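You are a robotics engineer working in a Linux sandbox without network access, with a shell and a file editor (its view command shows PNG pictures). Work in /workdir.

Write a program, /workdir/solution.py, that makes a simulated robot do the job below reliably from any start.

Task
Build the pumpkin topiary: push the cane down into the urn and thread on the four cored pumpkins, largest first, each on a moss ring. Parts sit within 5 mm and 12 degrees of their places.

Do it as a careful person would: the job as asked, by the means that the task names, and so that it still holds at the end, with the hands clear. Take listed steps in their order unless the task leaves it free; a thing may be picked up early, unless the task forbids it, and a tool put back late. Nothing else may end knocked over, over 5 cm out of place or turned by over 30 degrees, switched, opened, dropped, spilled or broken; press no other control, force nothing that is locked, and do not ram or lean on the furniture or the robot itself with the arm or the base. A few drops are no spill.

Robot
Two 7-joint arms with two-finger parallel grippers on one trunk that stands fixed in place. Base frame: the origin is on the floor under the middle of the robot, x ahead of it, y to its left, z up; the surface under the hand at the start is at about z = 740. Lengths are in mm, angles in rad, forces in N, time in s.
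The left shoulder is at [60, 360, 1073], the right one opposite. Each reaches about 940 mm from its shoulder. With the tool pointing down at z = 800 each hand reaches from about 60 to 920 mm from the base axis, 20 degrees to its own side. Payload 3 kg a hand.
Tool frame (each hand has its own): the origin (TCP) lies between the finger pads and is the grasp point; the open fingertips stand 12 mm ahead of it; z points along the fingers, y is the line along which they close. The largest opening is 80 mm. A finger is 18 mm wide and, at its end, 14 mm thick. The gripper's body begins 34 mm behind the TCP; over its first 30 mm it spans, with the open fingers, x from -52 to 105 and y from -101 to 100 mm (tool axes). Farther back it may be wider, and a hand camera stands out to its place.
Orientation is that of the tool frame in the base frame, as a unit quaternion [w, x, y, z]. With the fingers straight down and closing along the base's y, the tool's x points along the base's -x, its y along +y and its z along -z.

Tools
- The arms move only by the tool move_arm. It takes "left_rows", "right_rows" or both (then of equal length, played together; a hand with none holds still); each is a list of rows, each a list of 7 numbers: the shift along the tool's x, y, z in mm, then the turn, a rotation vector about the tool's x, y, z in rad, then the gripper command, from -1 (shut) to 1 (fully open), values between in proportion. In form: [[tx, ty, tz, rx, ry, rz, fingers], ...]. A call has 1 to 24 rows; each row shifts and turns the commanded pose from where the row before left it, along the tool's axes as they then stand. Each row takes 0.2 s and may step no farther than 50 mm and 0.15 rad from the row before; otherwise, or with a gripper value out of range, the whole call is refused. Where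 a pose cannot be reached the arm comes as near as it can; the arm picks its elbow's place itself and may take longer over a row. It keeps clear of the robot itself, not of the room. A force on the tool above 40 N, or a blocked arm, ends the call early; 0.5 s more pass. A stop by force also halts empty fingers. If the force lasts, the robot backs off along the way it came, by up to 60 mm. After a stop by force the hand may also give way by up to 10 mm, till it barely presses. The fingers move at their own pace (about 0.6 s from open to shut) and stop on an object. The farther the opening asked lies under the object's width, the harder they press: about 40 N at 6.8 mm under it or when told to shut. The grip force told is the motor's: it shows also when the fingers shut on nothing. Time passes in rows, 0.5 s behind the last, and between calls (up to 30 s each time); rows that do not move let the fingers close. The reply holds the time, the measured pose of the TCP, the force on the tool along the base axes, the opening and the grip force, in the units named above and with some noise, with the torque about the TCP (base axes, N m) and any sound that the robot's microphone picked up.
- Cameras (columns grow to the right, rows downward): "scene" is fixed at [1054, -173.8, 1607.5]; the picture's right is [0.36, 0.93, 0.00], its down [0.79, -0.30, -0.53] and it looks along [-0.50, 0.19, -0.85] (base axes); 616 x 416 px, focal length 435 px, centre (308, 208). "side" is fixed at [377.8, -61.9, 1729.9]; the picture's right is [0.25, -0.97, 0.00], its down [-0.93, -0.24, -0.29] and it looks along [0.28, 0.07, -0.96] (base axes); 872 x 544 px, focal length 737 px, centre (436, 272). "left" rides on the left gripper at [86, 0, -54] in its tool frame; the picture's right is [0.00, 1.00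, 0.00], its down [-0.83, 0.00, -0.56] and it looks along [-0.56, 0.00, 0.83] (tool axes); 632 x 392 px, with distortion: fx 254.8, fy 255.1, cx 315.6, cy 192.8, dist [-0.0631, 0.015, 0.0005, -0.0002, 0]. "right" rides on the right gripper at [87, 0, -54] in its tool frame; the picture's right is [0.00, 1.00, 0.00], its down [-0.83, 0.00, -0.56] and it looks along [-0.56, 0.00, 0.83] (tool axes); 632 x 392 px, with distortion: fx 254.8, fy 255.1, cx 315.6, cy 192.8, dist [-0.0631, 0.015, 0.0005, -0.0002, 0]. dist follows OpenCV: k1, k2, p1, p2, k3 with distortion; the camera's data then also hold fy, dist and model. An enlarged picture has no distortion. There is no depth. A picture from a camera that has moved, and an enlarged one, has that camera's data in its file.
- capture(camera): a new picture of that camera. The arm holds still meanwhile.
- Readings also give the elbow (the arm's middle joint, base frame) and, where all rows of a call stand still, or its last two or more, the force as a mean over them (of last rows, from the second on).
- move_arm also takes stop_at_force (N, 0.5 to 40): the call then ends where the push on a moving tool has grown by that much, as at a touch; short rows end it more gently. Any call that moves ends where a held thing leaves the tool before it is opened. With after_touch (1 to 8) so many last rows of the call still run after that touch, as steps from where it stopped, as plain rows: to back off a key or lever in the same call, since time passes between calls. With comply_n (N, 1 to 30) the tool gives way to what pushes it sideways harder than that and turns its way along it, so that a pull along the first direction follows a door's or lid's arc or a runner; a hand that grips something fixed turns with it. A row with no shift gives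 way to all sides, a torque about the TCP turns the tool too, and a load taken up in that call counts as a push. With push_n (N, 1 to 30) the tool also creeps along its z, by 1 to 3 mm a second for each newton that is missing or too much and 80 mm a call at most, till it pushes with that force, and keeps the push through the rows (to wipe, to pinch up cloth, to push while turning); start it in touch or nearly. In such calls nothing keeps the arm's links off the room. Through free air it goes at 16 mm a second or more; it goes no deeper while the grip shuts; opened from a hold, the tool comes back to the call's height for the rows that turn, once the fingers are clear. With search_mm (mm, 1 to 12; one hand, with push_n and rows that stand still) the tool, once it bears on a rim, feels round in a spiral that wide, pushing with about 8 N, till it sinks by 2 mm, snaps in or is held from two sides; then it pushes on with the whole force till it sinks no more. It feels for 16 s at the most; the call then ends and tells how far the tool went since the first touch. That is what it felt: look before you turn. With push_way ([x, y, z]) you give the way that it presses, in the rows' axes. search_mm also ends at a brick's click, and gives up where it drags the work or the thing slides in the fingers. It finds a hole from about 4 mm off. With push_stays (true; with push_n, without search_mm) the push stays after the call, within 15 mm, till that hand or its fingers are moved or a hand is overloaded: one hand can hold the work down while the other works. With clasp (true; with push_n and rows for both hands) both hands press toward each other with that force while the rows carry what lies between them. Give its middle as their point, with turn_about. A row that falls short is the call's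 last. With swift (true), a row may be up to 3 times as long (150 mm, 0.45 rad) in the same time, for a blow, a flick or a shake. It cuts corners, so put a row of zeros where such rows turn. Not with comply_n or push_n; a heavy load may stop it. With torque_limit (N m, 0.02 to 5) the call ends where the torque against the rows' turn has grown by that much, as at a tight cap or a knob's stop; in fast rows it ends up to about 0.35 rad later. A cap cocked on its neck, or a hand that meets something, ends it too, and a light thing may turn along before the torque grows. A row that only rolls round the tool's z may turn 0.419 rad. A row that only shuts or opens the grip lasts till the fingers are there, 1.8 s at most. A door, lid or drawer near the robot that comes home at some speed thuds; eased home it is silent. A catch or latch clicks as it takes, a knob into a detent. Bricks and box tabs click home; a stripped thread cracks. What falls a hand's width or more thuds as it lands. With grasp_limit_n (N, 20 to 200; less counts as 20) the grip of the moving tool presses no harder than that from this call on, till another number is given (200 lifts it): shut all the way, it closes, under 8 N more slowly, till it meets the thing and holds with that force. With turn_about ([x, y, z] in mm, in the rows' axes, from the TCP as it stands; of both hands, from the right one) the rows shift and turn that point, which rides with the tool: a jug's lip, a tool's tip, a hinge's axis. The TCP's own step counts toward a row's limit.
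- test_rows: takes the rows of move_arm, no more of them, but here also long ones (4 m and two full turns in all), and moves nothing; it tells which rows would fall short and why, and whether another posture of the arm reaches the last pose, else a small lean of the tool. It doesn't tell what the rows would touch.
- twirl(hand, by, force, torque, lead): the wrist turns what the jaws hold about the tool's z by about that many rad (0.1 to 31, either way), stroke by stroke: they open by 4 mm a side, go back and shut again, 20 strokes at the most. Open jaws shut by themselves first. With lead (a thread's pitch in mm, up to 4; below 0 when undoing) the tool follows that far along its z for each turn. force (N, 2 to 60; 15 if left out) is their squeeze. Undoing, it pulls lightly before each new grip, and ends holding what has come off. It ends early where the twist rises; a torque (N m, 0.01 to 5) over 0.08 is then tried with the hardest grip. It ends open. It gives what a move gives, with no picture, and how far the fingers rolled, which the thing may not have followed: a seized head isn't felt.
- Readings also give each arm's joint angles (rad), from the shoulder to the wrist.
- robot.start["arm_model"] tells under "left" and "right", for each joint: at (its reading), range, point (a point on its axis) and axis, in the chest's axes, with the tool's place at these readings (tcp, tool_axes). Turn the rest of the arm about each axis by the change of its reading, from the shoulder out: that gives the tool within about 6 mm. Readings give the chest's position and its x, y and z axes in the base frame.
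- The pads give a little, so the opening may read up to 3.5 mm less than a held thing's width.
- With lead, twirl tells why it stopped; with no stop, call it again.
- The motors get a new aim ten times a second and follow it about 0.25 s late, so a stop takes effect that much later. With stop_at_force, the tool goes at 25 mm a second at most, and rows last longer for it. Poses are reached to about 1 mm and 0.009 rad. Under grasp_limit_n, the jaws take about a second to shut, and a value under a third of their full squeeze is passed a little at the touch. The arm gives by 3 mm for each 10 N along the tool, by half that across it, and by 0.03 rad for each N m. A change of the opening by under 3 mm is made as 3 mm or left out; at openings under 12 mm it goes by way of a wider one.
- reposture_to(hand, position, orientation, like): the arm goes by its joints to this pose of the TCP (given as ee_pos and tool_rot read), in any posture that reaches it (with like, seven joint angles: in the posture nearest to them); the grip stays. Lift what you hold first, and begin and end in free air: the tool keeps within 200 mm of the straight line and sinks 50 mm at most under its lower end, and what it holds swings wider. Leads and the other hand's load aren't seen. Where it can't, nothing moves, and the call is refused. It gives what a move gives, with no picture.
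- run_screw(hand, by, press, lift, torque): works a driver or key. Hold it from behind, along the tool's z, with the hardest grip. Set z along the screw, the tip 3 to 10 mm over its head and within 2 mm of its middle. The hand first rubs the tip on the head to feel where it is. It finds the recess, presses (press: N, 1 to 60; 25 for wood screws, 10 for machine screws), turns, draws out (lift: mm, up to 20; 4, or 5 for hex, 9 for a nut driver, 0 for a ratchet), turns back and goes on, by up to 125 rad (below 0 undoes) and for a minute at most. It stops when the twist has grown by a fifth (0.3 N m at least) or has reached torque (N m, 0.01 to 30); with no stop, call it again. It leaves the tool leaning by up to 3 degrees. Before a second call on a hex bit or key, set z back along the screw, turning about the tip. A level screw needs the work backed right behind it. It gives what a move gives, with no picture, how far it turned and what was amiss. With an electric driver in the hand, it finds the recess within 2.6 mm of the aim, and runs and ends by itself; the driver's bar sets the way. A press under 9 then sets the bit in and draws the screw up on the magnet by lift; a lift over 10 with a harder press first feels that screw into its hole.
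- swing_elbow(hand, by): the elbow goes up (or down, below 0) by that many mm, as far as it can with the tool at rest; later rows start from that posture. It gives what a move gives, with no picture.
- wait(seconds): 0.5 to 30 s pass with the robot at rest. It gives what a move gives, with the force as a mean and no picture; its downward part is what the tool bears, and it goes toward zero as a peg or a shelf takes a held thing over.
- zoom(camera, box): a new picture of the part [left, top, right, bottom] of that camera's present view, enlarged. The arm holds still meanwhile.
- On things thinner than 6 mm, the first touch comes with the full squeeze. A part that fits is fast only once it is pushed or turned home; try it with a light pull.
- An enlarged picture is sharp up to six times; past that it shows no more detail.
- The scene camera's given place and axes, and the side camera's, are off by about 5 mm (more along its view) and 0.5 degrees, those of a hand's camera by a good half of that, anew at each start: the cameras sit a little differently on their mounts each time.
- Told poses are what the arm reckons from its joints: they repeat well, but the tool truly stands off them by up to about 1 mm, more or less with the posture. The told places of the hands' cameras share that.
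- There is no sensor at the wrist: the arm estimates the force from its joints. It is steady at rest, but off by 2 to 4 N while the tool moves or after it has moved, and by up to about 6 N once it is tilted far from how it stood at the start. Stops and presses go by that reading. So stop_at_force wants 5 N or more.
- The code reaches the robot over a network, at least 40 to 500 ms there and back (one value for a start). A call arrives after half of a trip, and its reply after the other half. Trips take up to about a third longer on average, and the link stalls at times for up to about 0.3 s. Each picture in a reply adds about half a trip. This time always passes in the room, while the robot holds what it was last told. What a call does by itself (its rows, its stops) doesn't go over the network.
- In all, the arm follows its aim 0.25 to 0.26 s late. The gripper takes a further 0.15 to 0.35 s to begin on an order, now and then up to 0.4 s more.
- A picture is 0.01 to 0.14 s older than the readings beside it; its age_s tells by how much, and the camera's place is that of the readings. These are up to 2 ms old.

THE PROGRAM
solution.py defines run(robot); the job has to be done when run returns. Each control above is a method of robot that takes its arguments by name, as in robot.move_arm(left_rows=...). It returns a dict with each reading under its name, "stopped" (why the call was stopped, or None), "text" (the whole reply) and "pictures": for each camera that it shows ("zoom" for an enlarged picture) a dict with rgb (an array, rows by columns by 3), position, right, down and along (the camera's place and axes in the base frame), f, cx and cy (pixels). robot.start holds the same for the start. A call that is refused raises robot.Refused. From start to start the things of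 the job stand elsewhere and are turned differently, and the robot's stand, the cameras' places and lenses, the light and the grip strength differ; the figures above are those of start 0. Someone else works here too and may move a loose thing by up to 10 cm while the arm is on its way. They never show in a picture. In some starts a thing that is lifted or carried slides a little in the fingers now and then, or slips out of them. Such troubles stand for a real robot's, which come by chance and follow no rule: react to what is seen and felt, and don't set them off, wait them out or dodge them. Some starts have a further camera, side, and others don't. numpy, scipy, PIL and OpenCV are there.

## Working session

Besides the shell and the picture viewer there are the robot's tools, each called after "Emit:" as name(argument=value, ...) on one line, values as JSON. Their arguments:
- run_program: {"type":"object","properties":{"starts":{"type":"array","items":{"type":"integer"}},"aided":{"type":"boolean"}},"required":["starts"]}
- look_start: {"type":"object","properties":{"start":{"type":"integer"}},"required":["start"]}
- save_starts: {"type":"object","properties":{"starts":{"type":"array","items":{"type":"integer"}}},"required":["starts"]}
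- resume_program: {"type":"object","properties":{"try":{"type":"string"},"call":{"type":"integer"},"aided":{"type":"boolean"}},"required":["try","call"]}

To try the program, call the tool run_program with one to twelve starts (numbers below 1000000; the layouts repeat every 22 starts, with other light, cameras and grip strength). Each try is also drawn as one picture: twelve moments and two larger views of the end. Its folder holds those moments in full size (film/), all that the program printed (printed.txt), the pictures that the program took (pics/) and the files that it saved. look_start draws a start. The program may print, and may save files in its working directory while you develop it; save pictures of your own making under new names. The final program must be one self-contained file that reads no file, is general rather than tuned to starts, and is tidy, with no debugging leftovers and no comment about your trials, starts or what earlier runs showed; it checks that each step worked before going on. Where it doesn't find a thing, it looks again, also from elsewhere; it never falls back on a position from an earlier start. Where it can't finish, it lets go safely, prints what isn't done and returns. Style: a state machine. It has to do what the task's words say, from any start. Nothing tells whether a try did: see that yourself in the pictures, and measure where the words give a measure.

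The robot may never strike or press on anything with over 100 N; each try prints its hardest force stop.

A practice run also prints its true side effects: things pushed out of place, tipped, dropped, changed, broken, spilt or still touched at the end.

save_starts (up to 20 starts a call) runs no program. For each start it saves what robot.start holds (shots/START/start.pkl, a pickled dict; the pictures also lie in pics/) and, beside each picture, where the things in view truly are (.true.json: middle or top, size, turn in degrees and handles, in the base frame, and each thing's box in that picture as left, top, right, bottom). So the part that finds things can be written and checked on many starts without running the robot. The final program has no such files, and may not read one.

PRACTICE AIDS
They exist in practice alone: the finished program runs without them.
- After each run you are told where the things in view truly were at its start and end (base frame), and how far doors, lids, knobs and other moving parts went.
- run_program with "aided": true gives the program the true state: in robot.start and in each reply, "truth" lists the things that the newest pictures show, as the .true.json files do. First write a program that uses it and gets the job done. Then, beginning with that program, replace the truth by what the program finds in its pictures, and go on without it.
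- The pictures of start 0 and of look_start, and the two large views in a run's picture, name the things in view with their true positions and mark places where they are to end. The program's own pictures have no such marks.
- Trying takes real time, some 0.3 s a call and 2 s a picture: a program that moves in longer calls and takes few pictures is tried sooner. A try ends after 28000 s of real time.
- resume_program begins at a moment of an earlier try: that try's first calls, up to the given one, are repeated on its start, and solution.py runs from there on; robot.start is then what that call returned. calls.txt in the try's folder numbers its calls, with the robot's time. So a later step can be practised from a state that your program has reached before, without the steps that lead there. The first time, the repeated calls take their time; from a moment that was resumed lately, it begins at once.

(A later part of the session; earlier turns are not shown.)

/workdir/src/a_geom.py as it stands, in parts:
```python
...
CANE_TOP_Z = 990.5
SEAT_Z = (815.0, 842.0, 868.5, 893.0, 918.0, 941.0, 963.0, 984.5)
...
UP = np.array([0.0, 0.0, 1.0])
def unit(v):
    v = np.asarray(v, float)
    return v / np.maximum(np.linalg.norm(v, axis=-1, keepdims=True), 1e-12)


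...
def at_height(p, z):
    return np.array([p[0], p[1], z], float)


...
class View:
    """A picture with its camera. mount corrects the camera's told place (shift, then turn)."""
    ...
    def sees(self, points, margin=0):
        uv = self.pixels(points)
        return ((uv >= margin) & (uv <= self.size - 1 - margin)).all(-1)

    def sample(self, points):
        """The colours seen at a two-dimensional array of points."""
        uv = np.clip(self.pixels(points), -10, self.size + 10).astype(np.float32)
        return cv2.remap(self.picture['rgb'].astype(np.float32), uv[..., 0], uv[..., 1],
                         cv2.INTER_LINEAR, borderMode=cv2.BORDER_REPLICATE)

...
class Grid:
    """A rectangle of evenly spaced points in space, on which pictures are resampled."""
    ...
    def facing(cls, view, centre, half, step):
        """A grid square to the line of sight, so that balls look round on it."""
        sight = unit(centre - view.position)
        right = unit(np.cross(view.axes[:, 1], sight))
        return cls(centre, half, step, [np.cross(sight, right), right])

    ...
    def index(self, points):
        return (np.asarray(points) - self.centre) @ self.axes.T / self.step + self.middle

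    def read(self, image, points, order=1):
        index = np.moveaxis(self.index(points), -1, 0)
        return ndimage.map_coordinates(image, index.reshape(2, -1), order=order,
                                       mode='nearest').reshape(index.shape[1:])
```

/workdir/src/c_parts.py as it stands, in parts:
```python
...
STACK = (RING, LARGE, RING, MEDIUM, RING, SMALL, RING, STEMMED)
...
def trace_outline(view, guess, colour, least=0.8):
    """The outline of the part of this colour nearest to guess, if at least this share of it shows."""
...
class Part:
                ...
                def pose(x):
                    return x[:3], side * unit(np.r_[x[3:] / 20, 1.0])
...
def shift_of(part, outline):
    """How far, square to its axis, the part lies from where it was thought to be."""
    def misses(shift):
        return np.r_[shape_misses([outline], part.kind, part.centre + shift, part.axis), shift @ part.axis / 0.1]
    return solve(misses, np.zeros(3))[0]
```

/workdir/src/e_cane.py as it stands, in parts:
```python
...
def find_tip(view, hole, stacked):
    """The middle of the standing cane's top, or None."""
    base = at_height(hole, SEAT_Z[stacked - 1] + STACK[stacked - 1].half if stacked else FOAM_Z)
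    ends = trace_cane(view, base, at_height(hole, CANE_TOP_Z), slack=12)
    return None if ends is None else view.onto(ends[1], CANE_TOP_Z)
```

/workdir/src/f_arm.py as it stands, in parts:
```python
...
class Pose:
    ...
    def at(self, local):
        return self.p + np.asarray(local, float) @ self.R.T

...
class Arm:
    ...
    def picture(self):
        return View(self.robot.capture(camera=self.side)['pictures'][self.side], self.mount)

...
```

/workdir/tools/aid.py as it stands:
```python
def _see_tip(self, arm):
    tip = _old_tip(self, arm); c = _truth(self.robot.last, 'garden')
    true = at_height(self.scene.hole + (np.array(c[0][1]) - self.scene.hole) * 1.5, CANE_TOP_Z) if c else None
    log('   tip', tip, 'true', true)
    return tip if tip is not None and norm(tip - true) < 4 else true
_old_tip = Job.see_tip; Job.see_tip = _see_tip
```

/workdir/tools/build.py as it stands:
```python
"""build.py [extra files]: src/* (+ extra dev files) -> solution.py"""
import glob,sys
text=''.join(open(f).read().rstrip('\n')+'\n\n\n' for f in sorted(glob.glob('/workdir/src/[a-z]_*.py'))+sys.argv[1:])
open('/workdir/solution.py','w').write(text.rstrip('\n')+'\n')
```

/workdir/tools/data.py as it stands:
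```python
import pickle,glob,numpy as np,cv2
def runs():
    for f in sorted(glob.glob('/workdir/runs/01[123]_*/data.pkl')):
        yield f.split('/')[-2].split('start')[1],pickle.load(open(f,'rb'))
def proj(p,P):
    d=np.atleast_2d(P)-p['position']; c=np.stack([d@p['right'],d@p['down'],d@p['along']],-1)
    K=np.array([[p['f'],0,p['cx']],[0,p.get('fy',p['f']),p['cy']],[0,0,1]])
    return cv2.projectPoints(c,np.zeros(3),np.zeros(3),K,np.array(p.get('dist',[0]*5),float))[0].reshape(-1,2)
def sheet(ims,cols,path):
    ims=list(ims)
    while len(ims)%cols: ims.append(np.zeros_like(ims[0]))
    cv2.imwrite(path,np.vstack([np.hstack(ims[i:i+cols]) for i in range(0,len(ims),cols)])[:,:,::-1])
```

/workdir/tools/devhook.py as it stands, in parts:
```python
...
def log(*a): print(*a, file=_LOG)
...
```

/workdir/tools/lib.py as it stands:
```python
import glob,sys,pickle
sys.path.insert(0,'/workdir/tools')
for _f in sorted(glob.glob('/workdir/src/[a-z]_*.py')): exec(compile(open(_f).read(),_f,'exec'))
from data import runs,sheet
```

```bash
cd /workdir
cut -c1-230 runs/015_start12/log.txt | grep -v choose
```

```text
0 survey t=54 cpu=1.9 (([754.2, -20.1, 806.5]), Board(centre=([713.7, -21.9, 752. ]), yaw=(-0.6301686547757361)), [([-0. , -1.4,  1.2,  4.7, -1.5,  0.3]), ([ 0.7, -0.4,  1.8, -1. ,  3.5, -0.5])])
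43 take_stock t=65 cpu=7.1 ([('mo', ([831.5, 190.5, 758. ]), False), ('mo', ([ 611.4, -232.2,  758. ]), False), ('mo', ([682.3,  79.6, 758. ]), False), ('mo', ([594.8, 172.2, 758. ]), False), ('la', ([ 726.1, -227.9,  767. ]), Fal
56 examine t=82 cpu=0.3 ('mo', ([831.5, 190.5, 758. ]), '->', 'mo', ([831.4, 190.7, 759.5]), 0, True)
61 examine t=93 cpu=0.3 ('mo', ([ 611.4, -232.2,  758. ]), '->', 'mo', ([ 611.4, -232.1,  759.5]), 0, True)
66 examine t=102 cpu=0.3 ('mo', ([682.3,  79.6, 758. ]), '->', 'mo', ([682.2,  80. , 759.5]), 0, True)
71 examine t=107 cpu=0.3 ('mo', ([594.8, 172.2, 758. ]), '->', 'mo', ([595.2, 172.3, 759.5]), 0, True)
75 examine t=116 cpu=0.5 ('la', ([ 726.1, -227.9,  767. ]), '->', 'la', ([ 723.5, -227.2,  771.5]), 0, True)
80 examine t=126 cpu=0.6 ('sm', ([754.1, 233.6, 767. ]), '->', 'sm', ([755. , 234. , 767.5]), 0, True)
85 examine t=138 cpu=0.7 ('st', ([ 821.8, -115.2,  767. ]), '->', 'st', ([ 823.6, -115.3,  766. ]), 0, True)
90 examine t=151 cpu=0.5 ('me', ([824.9,  92.2, 767. ]), '->', 'me', ([823.5,  91.5, 769.5]), 0, True)
95 plan_cane t=164 cpu=0.5 [[ 613.2 -128.6  768. ] [ 615.5   92.3  768. ]]
100 approach_cane t=170 cpu=0.1 (None, 'right', 'lean', -90, 'held', ([-18.,   0.,   2.]), 'yaw', 89)
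103 pick t=179 cpu=0.0 (6.7, ([-18.5,   0. ,   2.2]), ([57.3, -0.1, -0.2]), 'foot', ([600.1,  94.2, 844.5]))
110 aim_cane t=203 cpu=0.5 (6.7, ([-17.5,   0. ,   1. ]), ([57.3, -0.4, -0.1]), 'foot', ([754. , -20.3, 813.5]))
   call 122 right stopped in row 10 (right hand): the force on the tool changed by as much as was asked; the commanded pose now lies on the row's line, as far along as the tool got ['stopped in row 10 (right hand): the force on th
120 insert_cane t=211 cpu=0.0 
124 check_cane t=223 cpu=0.3 [('iron u', [754.0, -19.0, 782.0], 0), ('stemme', [823.0, -115.0, 771.0], 0), ('garden', [754.0, -19.0, 879.0], 0)]
129 approach_part t=233 cpu=0.2 (('mo', ([682.2,  81.1, 759.5])), 'left', 'lean', -45, 'held', ([-5.,  0.,  8.]), 'yaw', 111)
133 pick t=243 cpu=0.0 (43.8, ([-5.2,  0. ,  8.2]), ([ 40.4,  -0.1, -40.6]), 'foot', ([665.5, 126. , 811.3]))
   tip [754.9 -20.6 990.5] true [753.9 -18.4 990.5]
140 aim_part t=249 cpu=0.1 (43.2, ([-5.2,  0. ,  8.2]), ([ 40.4,  -0.1, -40.6]), 'foot', ([754.6, -20.9, 997.6]))
145 thread t=260 cpu=0.0 
149 check_stack t=268 cpu=0.2 [('iron u', [754.0, -19.0, 782.0], 0), ('moss r', [755.0, -20.0, 815.0], 0), ('moss r', [831.0, 192.0, 759.0], 0), ('moss r', [595.0, 174.0, 759.0], 0), ('moss r', [611.0, -232.0, 759.0], 0), ('garden
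152 approach_part t=281 cpu=0.2 (('la', ([ 723.1, -226.8,  771.5])), 'right', 'lean', -45, 'held', ([-0.,  0.,  2.]), 'yaw', 146)
157 pick t=290 cpu=0.0 (57.6, ([-0.1, -0. ,  2.4]), ([ 40.5,  -0.6, -40.5]), 'foot', ([ 681.9, -199.7,  811.4]))
   tip [754.1 -19.9 990.5] true [753.9 -18.4 990.5]
164 aim_part t=307 cpu=0.3 (57.3, ([-0.1, -0. ,  2.4]), ([ 40.5,  -0.6, -40.5]), 'foot', ([754. , -20. , 997.9]))
173 thread t=317 cpu=0.0 
177 check_stack t=321 cpu=0.1 [('iron u', [754.0, -19.0, 782.0], 0), ('large ', [756.0, -19.0, 842.0], 0), ('garden', [757.0, -20.0, 879.0], 2)]
179 approach_part t=334 cpu=0.2 (('mo', ([594.4, 172.3, 759.5])), 'left', 'lean', -45, 'held', ([-5.,  0.,  8.]), 'yaw', -109)
184 pick t=341 cpu=0.0 (44.8, ([-4.5,  0. ,  8.2]), ([ 40.5,  -0. , -40.5]), 'foot', ([578.5, 126.8, 811.2]))
   call 191 left stopped in row 10 (left hand): the held thing left the tool; the commanded pose is now the measured one ['heard: thud', 'stopped in row 10 (left hand): the held thing left the tool; the commanded pose is now the m
189 aim_part TROUBLE the left hand lost what it held
191 recover t=350 cpu=0.0 
191 take_stock t=361 cpu=6.6 ([('mo', ([831.4, 190.7, 759.5]), True), ('mo', ([ 611.4, -232.1,  759.5]), True), ('sm', ([755. , 234. , 767.5]), True), ('st', ([ 823.6, -115.3,  766. ]), True), ('me', ([823.5,  91.5, 769.5]), True)
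204 examine t=378 cpu=0.3 ('mo', ([726.8,  71.8, 758. ]), '->', 'mo', ([727.4,  71.6, 759.5]), 0, True)
209 approach_part t=388 cpu=0.2 (('mo', ([727.3,  73. , 759.5])), 'left', 'lean', -45, 'held', ([-5.,  0.,  8.]), 'yaw', 127)
213 pick t=398 cpu=0.0 (44.2, ([-5.3, -0. ,  7.6]), ([ 40.6,  -0.1, -40.4]), 'foot', ([696.3, 112.4, 811.2]))
   tip [760.9 -15.3 990.5] true [758.4 -19.9 990.5]
221 aim_part t=405 cpu=0.1 (44.2, ([-5.3, -0. ,  7.6]), ([ 40.6,  -0.1, -40.4]), 'foot', ([758.6, -19.6, 997.6]))
228 thread t=416 cpu=0.0 
232 check_stack t=424 cpu=0.1 [('iron u', [754.0, -19.0, 782.0], 0), ('moss r', [755.0, -19.0, 815.0], 0), ('moss r', [831.0, 192.0, 759.0], 0), ('moss r', [755.0, -19.0, 869.0], 0), ('moss r', [611.0, -232.0, 759.0], 0), ('garden
235 approach_part t=437 cpu=0.2 (('me', ([823.5,  92.9, 769.5])), 'left', 'lean', -45, 'held', ([-0.,  0.,  2.]), 'yaw', 131)
240 pick t=446 cpu=0.0 (50.6, ([0. , 0. , 2.9]), ([ 40.5,  -0.3, -40.5]), 'foot', ([790.9, 129.5, 810.8]))
   tip [757.  -21.5 990.5] true [755.4 -19.9 990.5]
247 aim_part t=454 cpu=0.1 (50.6, ([0. , 0. , 2.9]), ([ 40.5,  -0.3, -40.5]), 'foot', ([756.4, -21.5, 997.4]))
254 thread t=464 cpu=0.0 
258 check_stack t=472 cpu=0.1 [('iron u', [754.0, -19.0, 782.0], 0), ('medium', [754.0, -19.0, 894.0], 0), ('garden', [755.0, -19.0, 879.0], 0)]
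261 approach_part t=480 cpu=0.1 (('mo', ([831. , 191.5, 759.5])), 'left', 'lean', -45, 'held', ([-5.,  0.,  8.]), 'yaw', -177)
265 pick t=491 cpu=0.0 (44.2, ([-5.2, -0. ,  8.4]), ([ 40.5,   0.3, -40.5]), 'foot', ([782.3, 189.3, 810.8]))
   tip [755.1 -19.9 990.5] true [755.4 -18.4 990.5]
274 aim_part t=511 cpu=0.4 (44.2, ([-5.2, -0. ,  8.4]), ([ 40.5,   0.3, -40.5]), 'foot', ([754.9, -20.6, 997.2]))
283 thread t=520 cpu=0.0 
287 check_stack t=527 cpu=0.1 [('iron u', [754.0, -19.0, 782.0], 0), ('moss r', [755.0, -19.0, 815.0], 0), ('moss r', [754.0, -20.0, 919.0], 0), ('moss r', [754.0, -19.0, 869.0], 0), ('moss r', [611.0, -232.0, 759.0], 0), ('garden
290 approach_part t=535 cpu=0.2 (('sm', ([753.9, 234.9, 767.5])), 'left', 'lean', -45, 'held', ([-0.,  0.,  2.]), 'yaw', -160)
293 pick t=543 cpu=0.0 (44.2, ([-0.1,  0. ,  1.9]), ([ 40.5,   0.1, -40.6]), 'foot', ([707.5, 217.6, 811. ]))
   tip [757.3 -14.8 990.5] true [755.4 -18.4 990.5]
299 aim_part t=559 cpu=0.3 (44.2, ([-0.1,  0. ,  1.9]), ([ 40.5,   0.1, -40.6]), 'foot', ([755.5, -18.4, 998. ]))
   call 308 left stopped in row 11 (left hand): the force on the tool changed by as much as was asked; the commanded pose now lies on the row's line, as far along as the tool got ['stopped in row 11 (left hand): the force on the t
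306 thread t=568 cpu=0.0 
310 check_stack t=575 cpu=0.1 [('iron u', [754.0, -19.0, 782.0], 0), ('small ', [756.0, -20.0, 942.0], 0), ('garden', [755.0, -19.0, 879.0], 0)]
313 approach_part t=588 cpu=0.2 (('mo', ([ 611. , -231.9,  759.5])), 'right', 'lean', -45, 'held', ([-5.,  0.,  8.]), 'yaw', 103)
   call 327 right stopped in row 4 (right hand): the held thing left the tool; the commanded pose is now the measured one ['stopped in row 4 (right hand): the held thing left the tool; the commanded pose is now the measured one'] 
318 pick TROUBLE the right arm was stopped: stopped in row 4 (right hand): the held thing left the tool; the commanded pose is now the measured one
327 recover t=599 cpu=0.0 
327 set_down TROUBLE the right hand lost what it held
329 recover t=606 cpu=0.0 
329 take_stock t=618 cpu=8.0 ([('st', ([ 823.6, -115.3,  766. ]), True), ('mo', ([ 610.1, -232.2,  758. ]), False), ('st', ([795.3, 428.5, 767. ]), False)], None)
343 examine t=631 cpu=0.3 ('mo', ([ 610.1, -232.2,  758. ]), '->', 'mo', ([ 610.9, -232.4,  759.5]), 0, True)
347 examine t=642 cpu=0.4 ('st', ([795.3, 428.5, 767. ]), '->', 'mo', ([ 610.9, -232.4,  759.5]), 0, True)
351 approach_part t=648 cpu=0.1 (('mo', ([ 610.5, -232.7,  759.5])), 'right', 'lean', -45, 'held', ([-5.,  0.,  8.]), 'yaw', -77)
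354 pick t=659 cpu=0.0 (43.2, ([-5.7, -0. ,  7.8]), ([ 40.5,  -0.1, -40.5]), 'foot', ([ 621. , -281.7,  811.8]))
   tip [755.2 -20.9 990.5] true [755.4 -18.4 990.5]
363 aim_part t=664 cpu=0.2 (43.2, ([-5.7, -0. ,  7.8]), ([ 40.5,  -0.1, -40.5]), 'foot', ([755.5, -20.7, 997.6]))
368 thread t=672 cpu=0.0 
372 check_stack t=675 cpu=0.1 [('iron u', [754.0, -19.0, 782.0], 0), ('moss r', [755.0, -19.0, 815.0], 0), ('moss r', [754.0, -20.0, 919.0], 0), ('moss r', [754.0, -19.0, 869.0], 0), ('moss r', [754.0, -19.0, 965.0], 0), ('garden'
374 approach_part t=684 cpu=0.2 (('st', ([ 823. , -116.1,  766. ])), 'right', 'lean', -45, 'held', ([-2.,  0.,  5.]), 'yaw', -117)
378 pick t=694 cpu=0.0 (38.1, ([-1.8, -0. ,  5.3]), ([ 40.4,  -0.3, -40.7]), 'foot', ([ 801. , -159.5,  810.4]))
   tip [756.5 -25.5 990.5] true [755.4 -18.4 990.5]
386 aim_part t=700 cpu=0.2 (38.1, ([-1.8, -0. ,  5.3]), ([ 40.4,  -0.3, -40.7]), 'foot', ([755.9, -18.4, 997.4]))
392 thread t=706 cpu=0.0 
396 check_stack t=710 cpu=0.1 [('iron u', [754.0, -19.0, 782.0], 0), ('stemme', [754.0, -19.0, 991.0], 0), ('garden', [754.0, -19.0, 879.0], 0)]
398 inspect t=710 cpu=0.0 
398 finish t=713 cpu=0.0 
```

View /workdir/runs/015_start12/film.png

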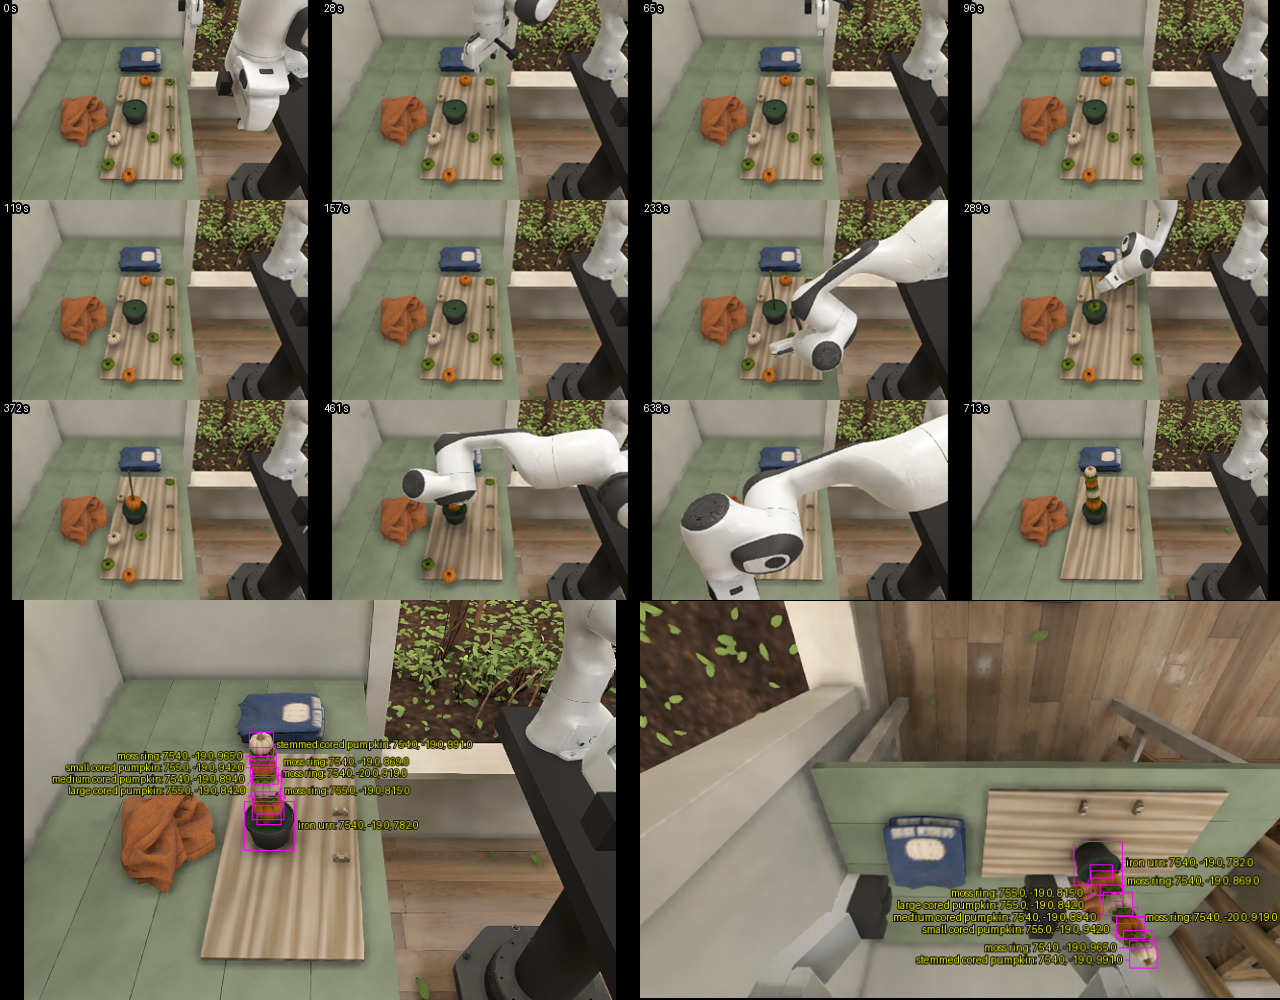

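```bash
cd /workdir; cat >> tools/lib.py <<'E'
def recs(pattern):
    for f in sorted(glob.glob(f'/workdir/runs/{pattern}/rec.pkl')):
        d=pickle.load(open(f,'rb'))
        for r in d['rec']:
            r['run']=f.split('/')[-2]; yield r
def view_of(r):
    pic=dict(r['pic']); pic['rgb']=cv2.imdecode(np.frombuffer(pic['rgb'],np.uint8),1); return View(pic,r['mount'])
def shown(v,c,half,step,gain=1.0):
    g=Grid.facing(v,c,half,step); im=np.clip(v.sample(g.points)*gain,0,255).astype(np.uint8)*v.sees(g.points)[...,None]
    return g,np.ascontiguousarray(im.astype(np.uint8))
def mark(g,v,im,p,col=(255,0,0),r=3):
    n=unit(g.centre-v.position)
    for q in np.reshape(p,(-1,3)):
        q=v.position+(q-v.position)*((g.centre-v.position)@n)/((q-v.position)@n); i=g.index(q); cv2.circle(im,(int(round(i[1])),int(round(i[0]))),r,col,1)
def label(im,t): cv2.putText(im,t,(3,12),0,.4,(255,255,0),1)
KINDS={k.name:k for k in STACK}
E
cat > /tmp/d.py <<'E'
exec(open('/workdir/tools/lib.py').read())
ims=[]
for r in recs('015*'):
    if 'see_load' in r['caller']:
        v=view_of(r); l=r['loads'][r['side']=='right']; pose=Pose(*r['pose']); c=pose.at(l[1]); g,im=shown(v,c,45,.3); k=KINDS[l[0]]
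        mark(g,v,im,[c,c+pose.R@l[2]*(k.top or k.half)]); ims.append(im[::-1,::-1].copy() if 0 else im)
sheet(ims,4,'view/t.png')
ims=[]
for r in recs('015*'):
    if 'see_tip' in r['caller']:
        v=view_of(r); c=at_height(r['hole'],CANE_TOP_Z); g,im=shown(v,c,40,.22); t=find_tip(v,r['hole'],r['stacked'])
        if t is not None: mark(g,v,im,t)
        ims.append(im)
sheet(ims,4,'view/u.png')
E
python3 /tmp/d.py
```

```text
(no output)
```

View /workdir/view/t.png

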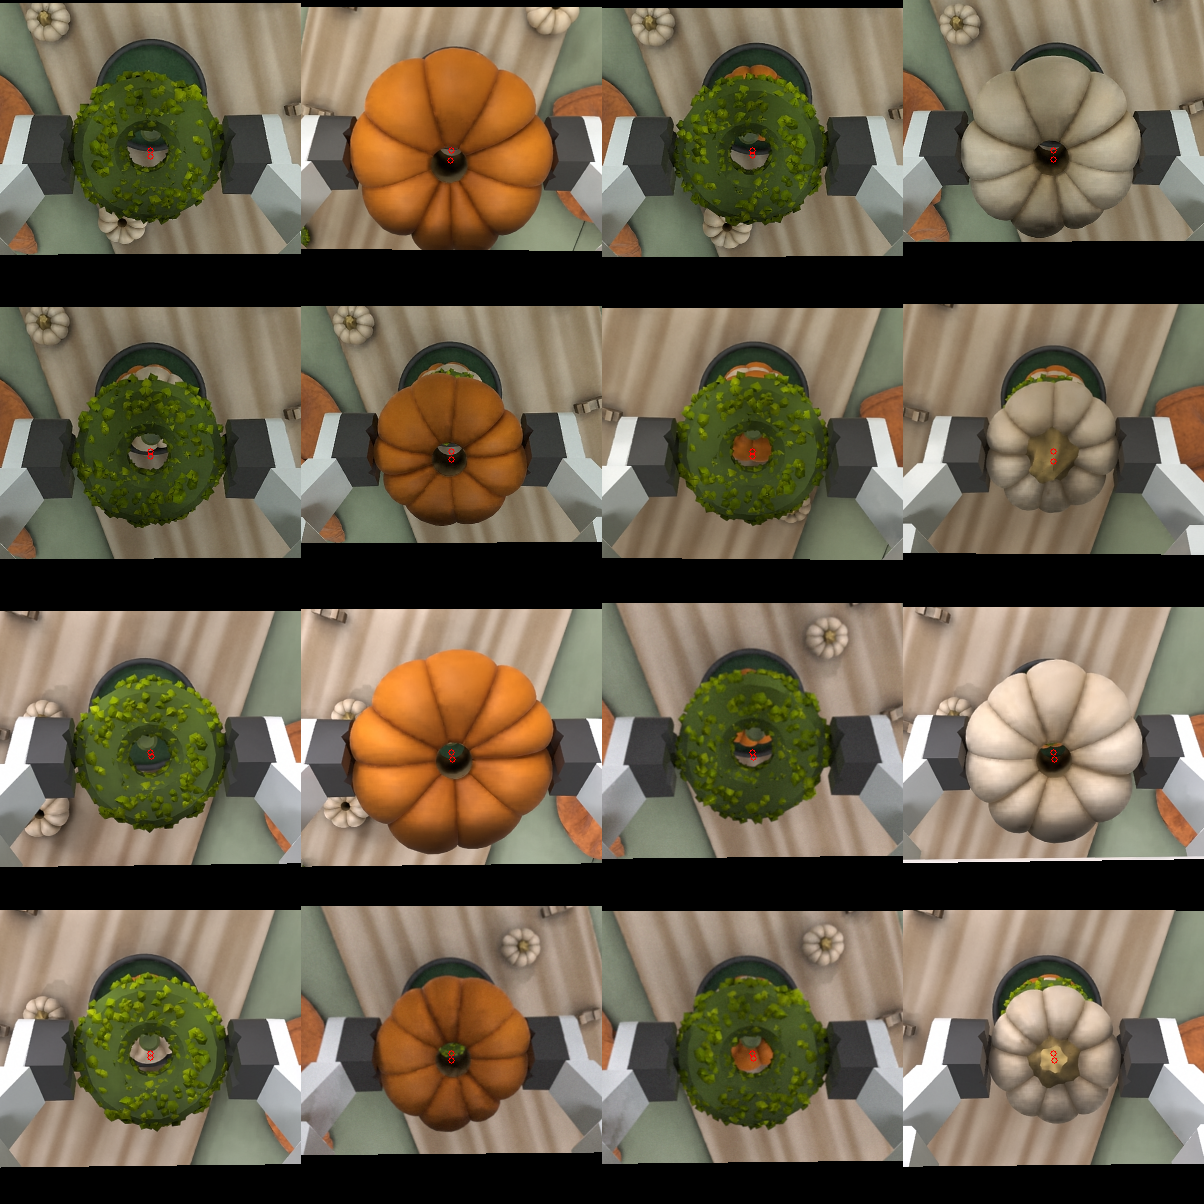

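View /workdir/view/u.png

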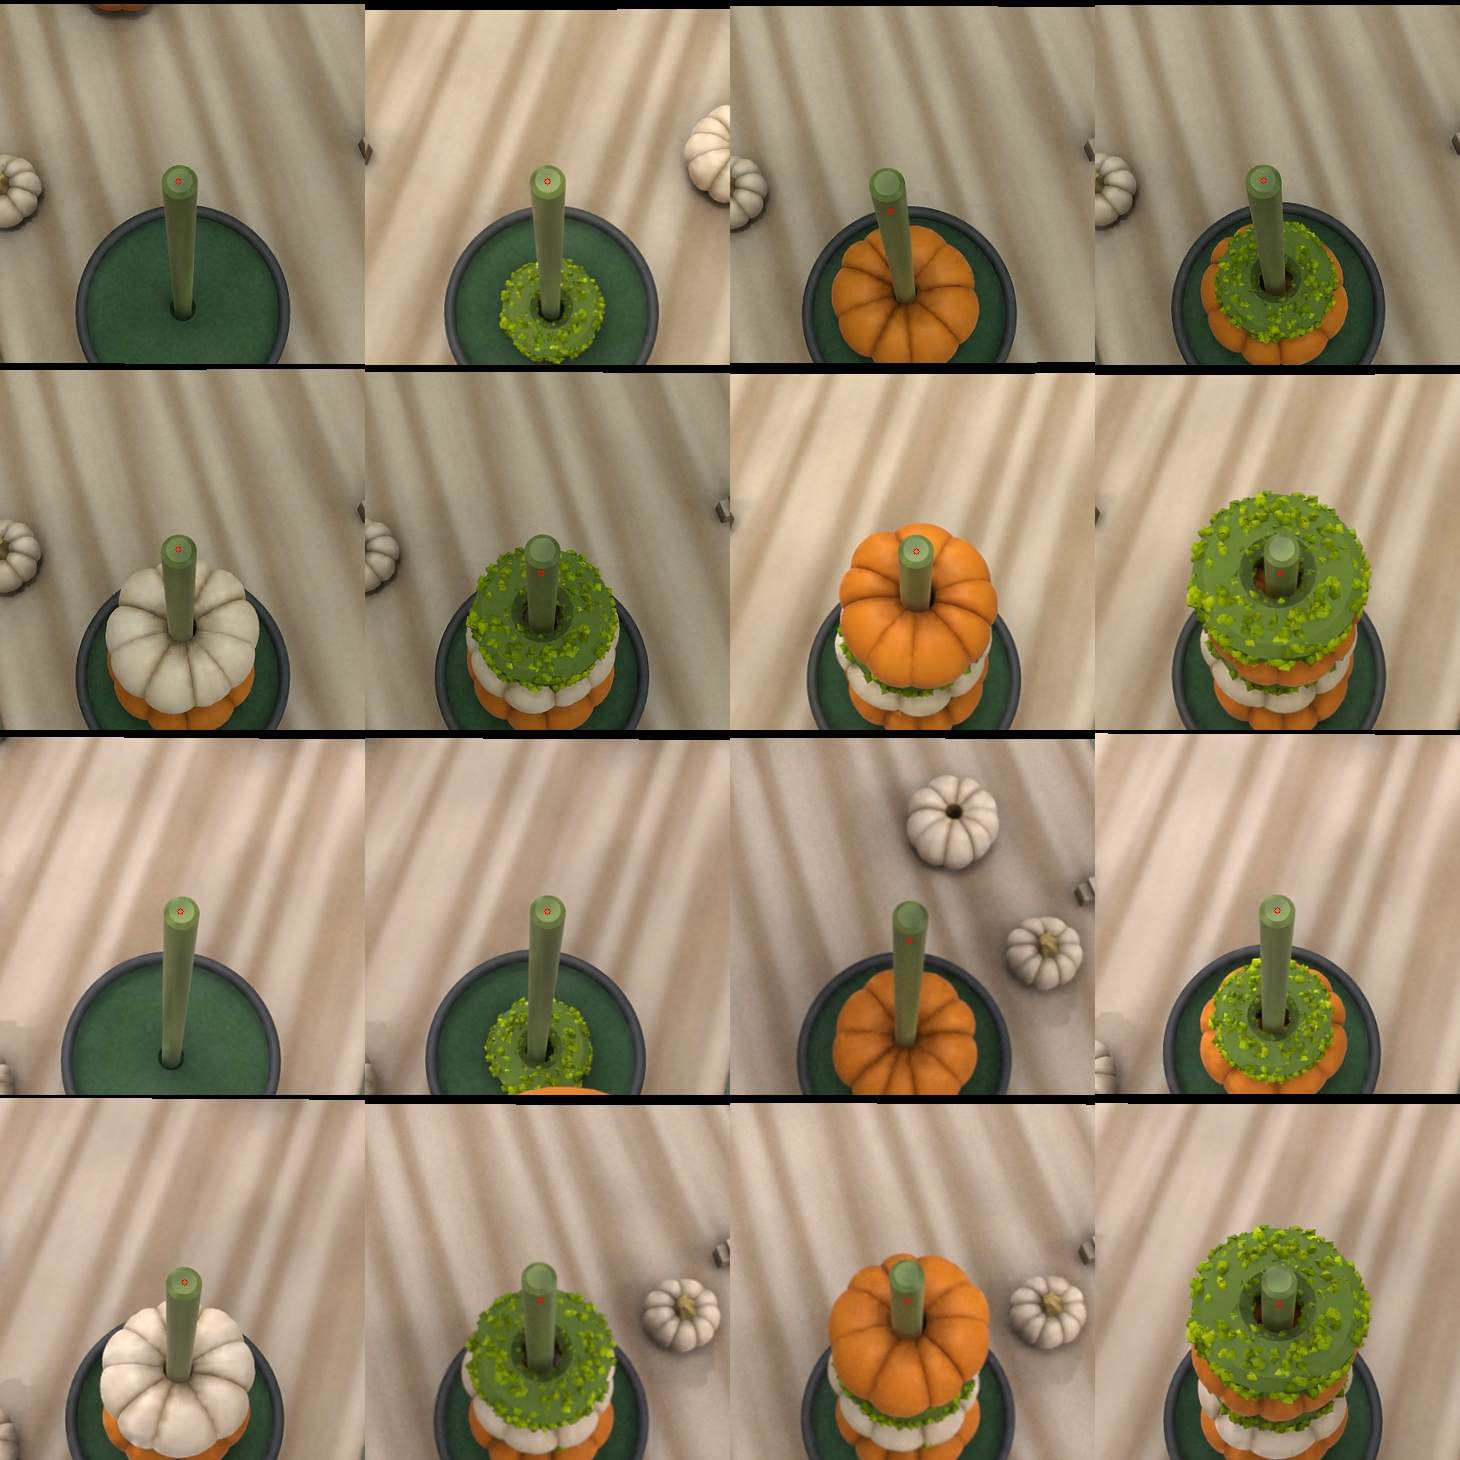

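```bash
cd /workdir; cat > /tmp/d.py <<'E'
exec(open('/workdir/tools/lib.py').read())
ims=[]
for r in recs('015*'):
    if r['state']=='check_stack':
        v=view_of(r); i=r['stacked']-1; c=at_height(r['hole'],SEAT_Z[i]); g,im=shown(v,c,55,.35); k=STACK[i]
        o=trace_outline(v,c,k.colour,0.6)
        if o is not None: mark(g,v,im,o.line,r=0); label(im,f'{shift_of(Part(k,c,UP),o).round(1)} {o.q}')
        mark(g,v,im,c); ims.append(im)
sheet(ims,4,'view/t.png')
ims=[]
for r in recs('015*'):
    if r['state'] in('check_cane','aim_cane','plan_cane','approach_cane'):
        ims.append(cv2.resize(view_of(r).picture['rgb'],(474,292)))
sheet(ims,4,'view/u.png')
E
python3 /tmp/d.py
```

```text
(no output)
```

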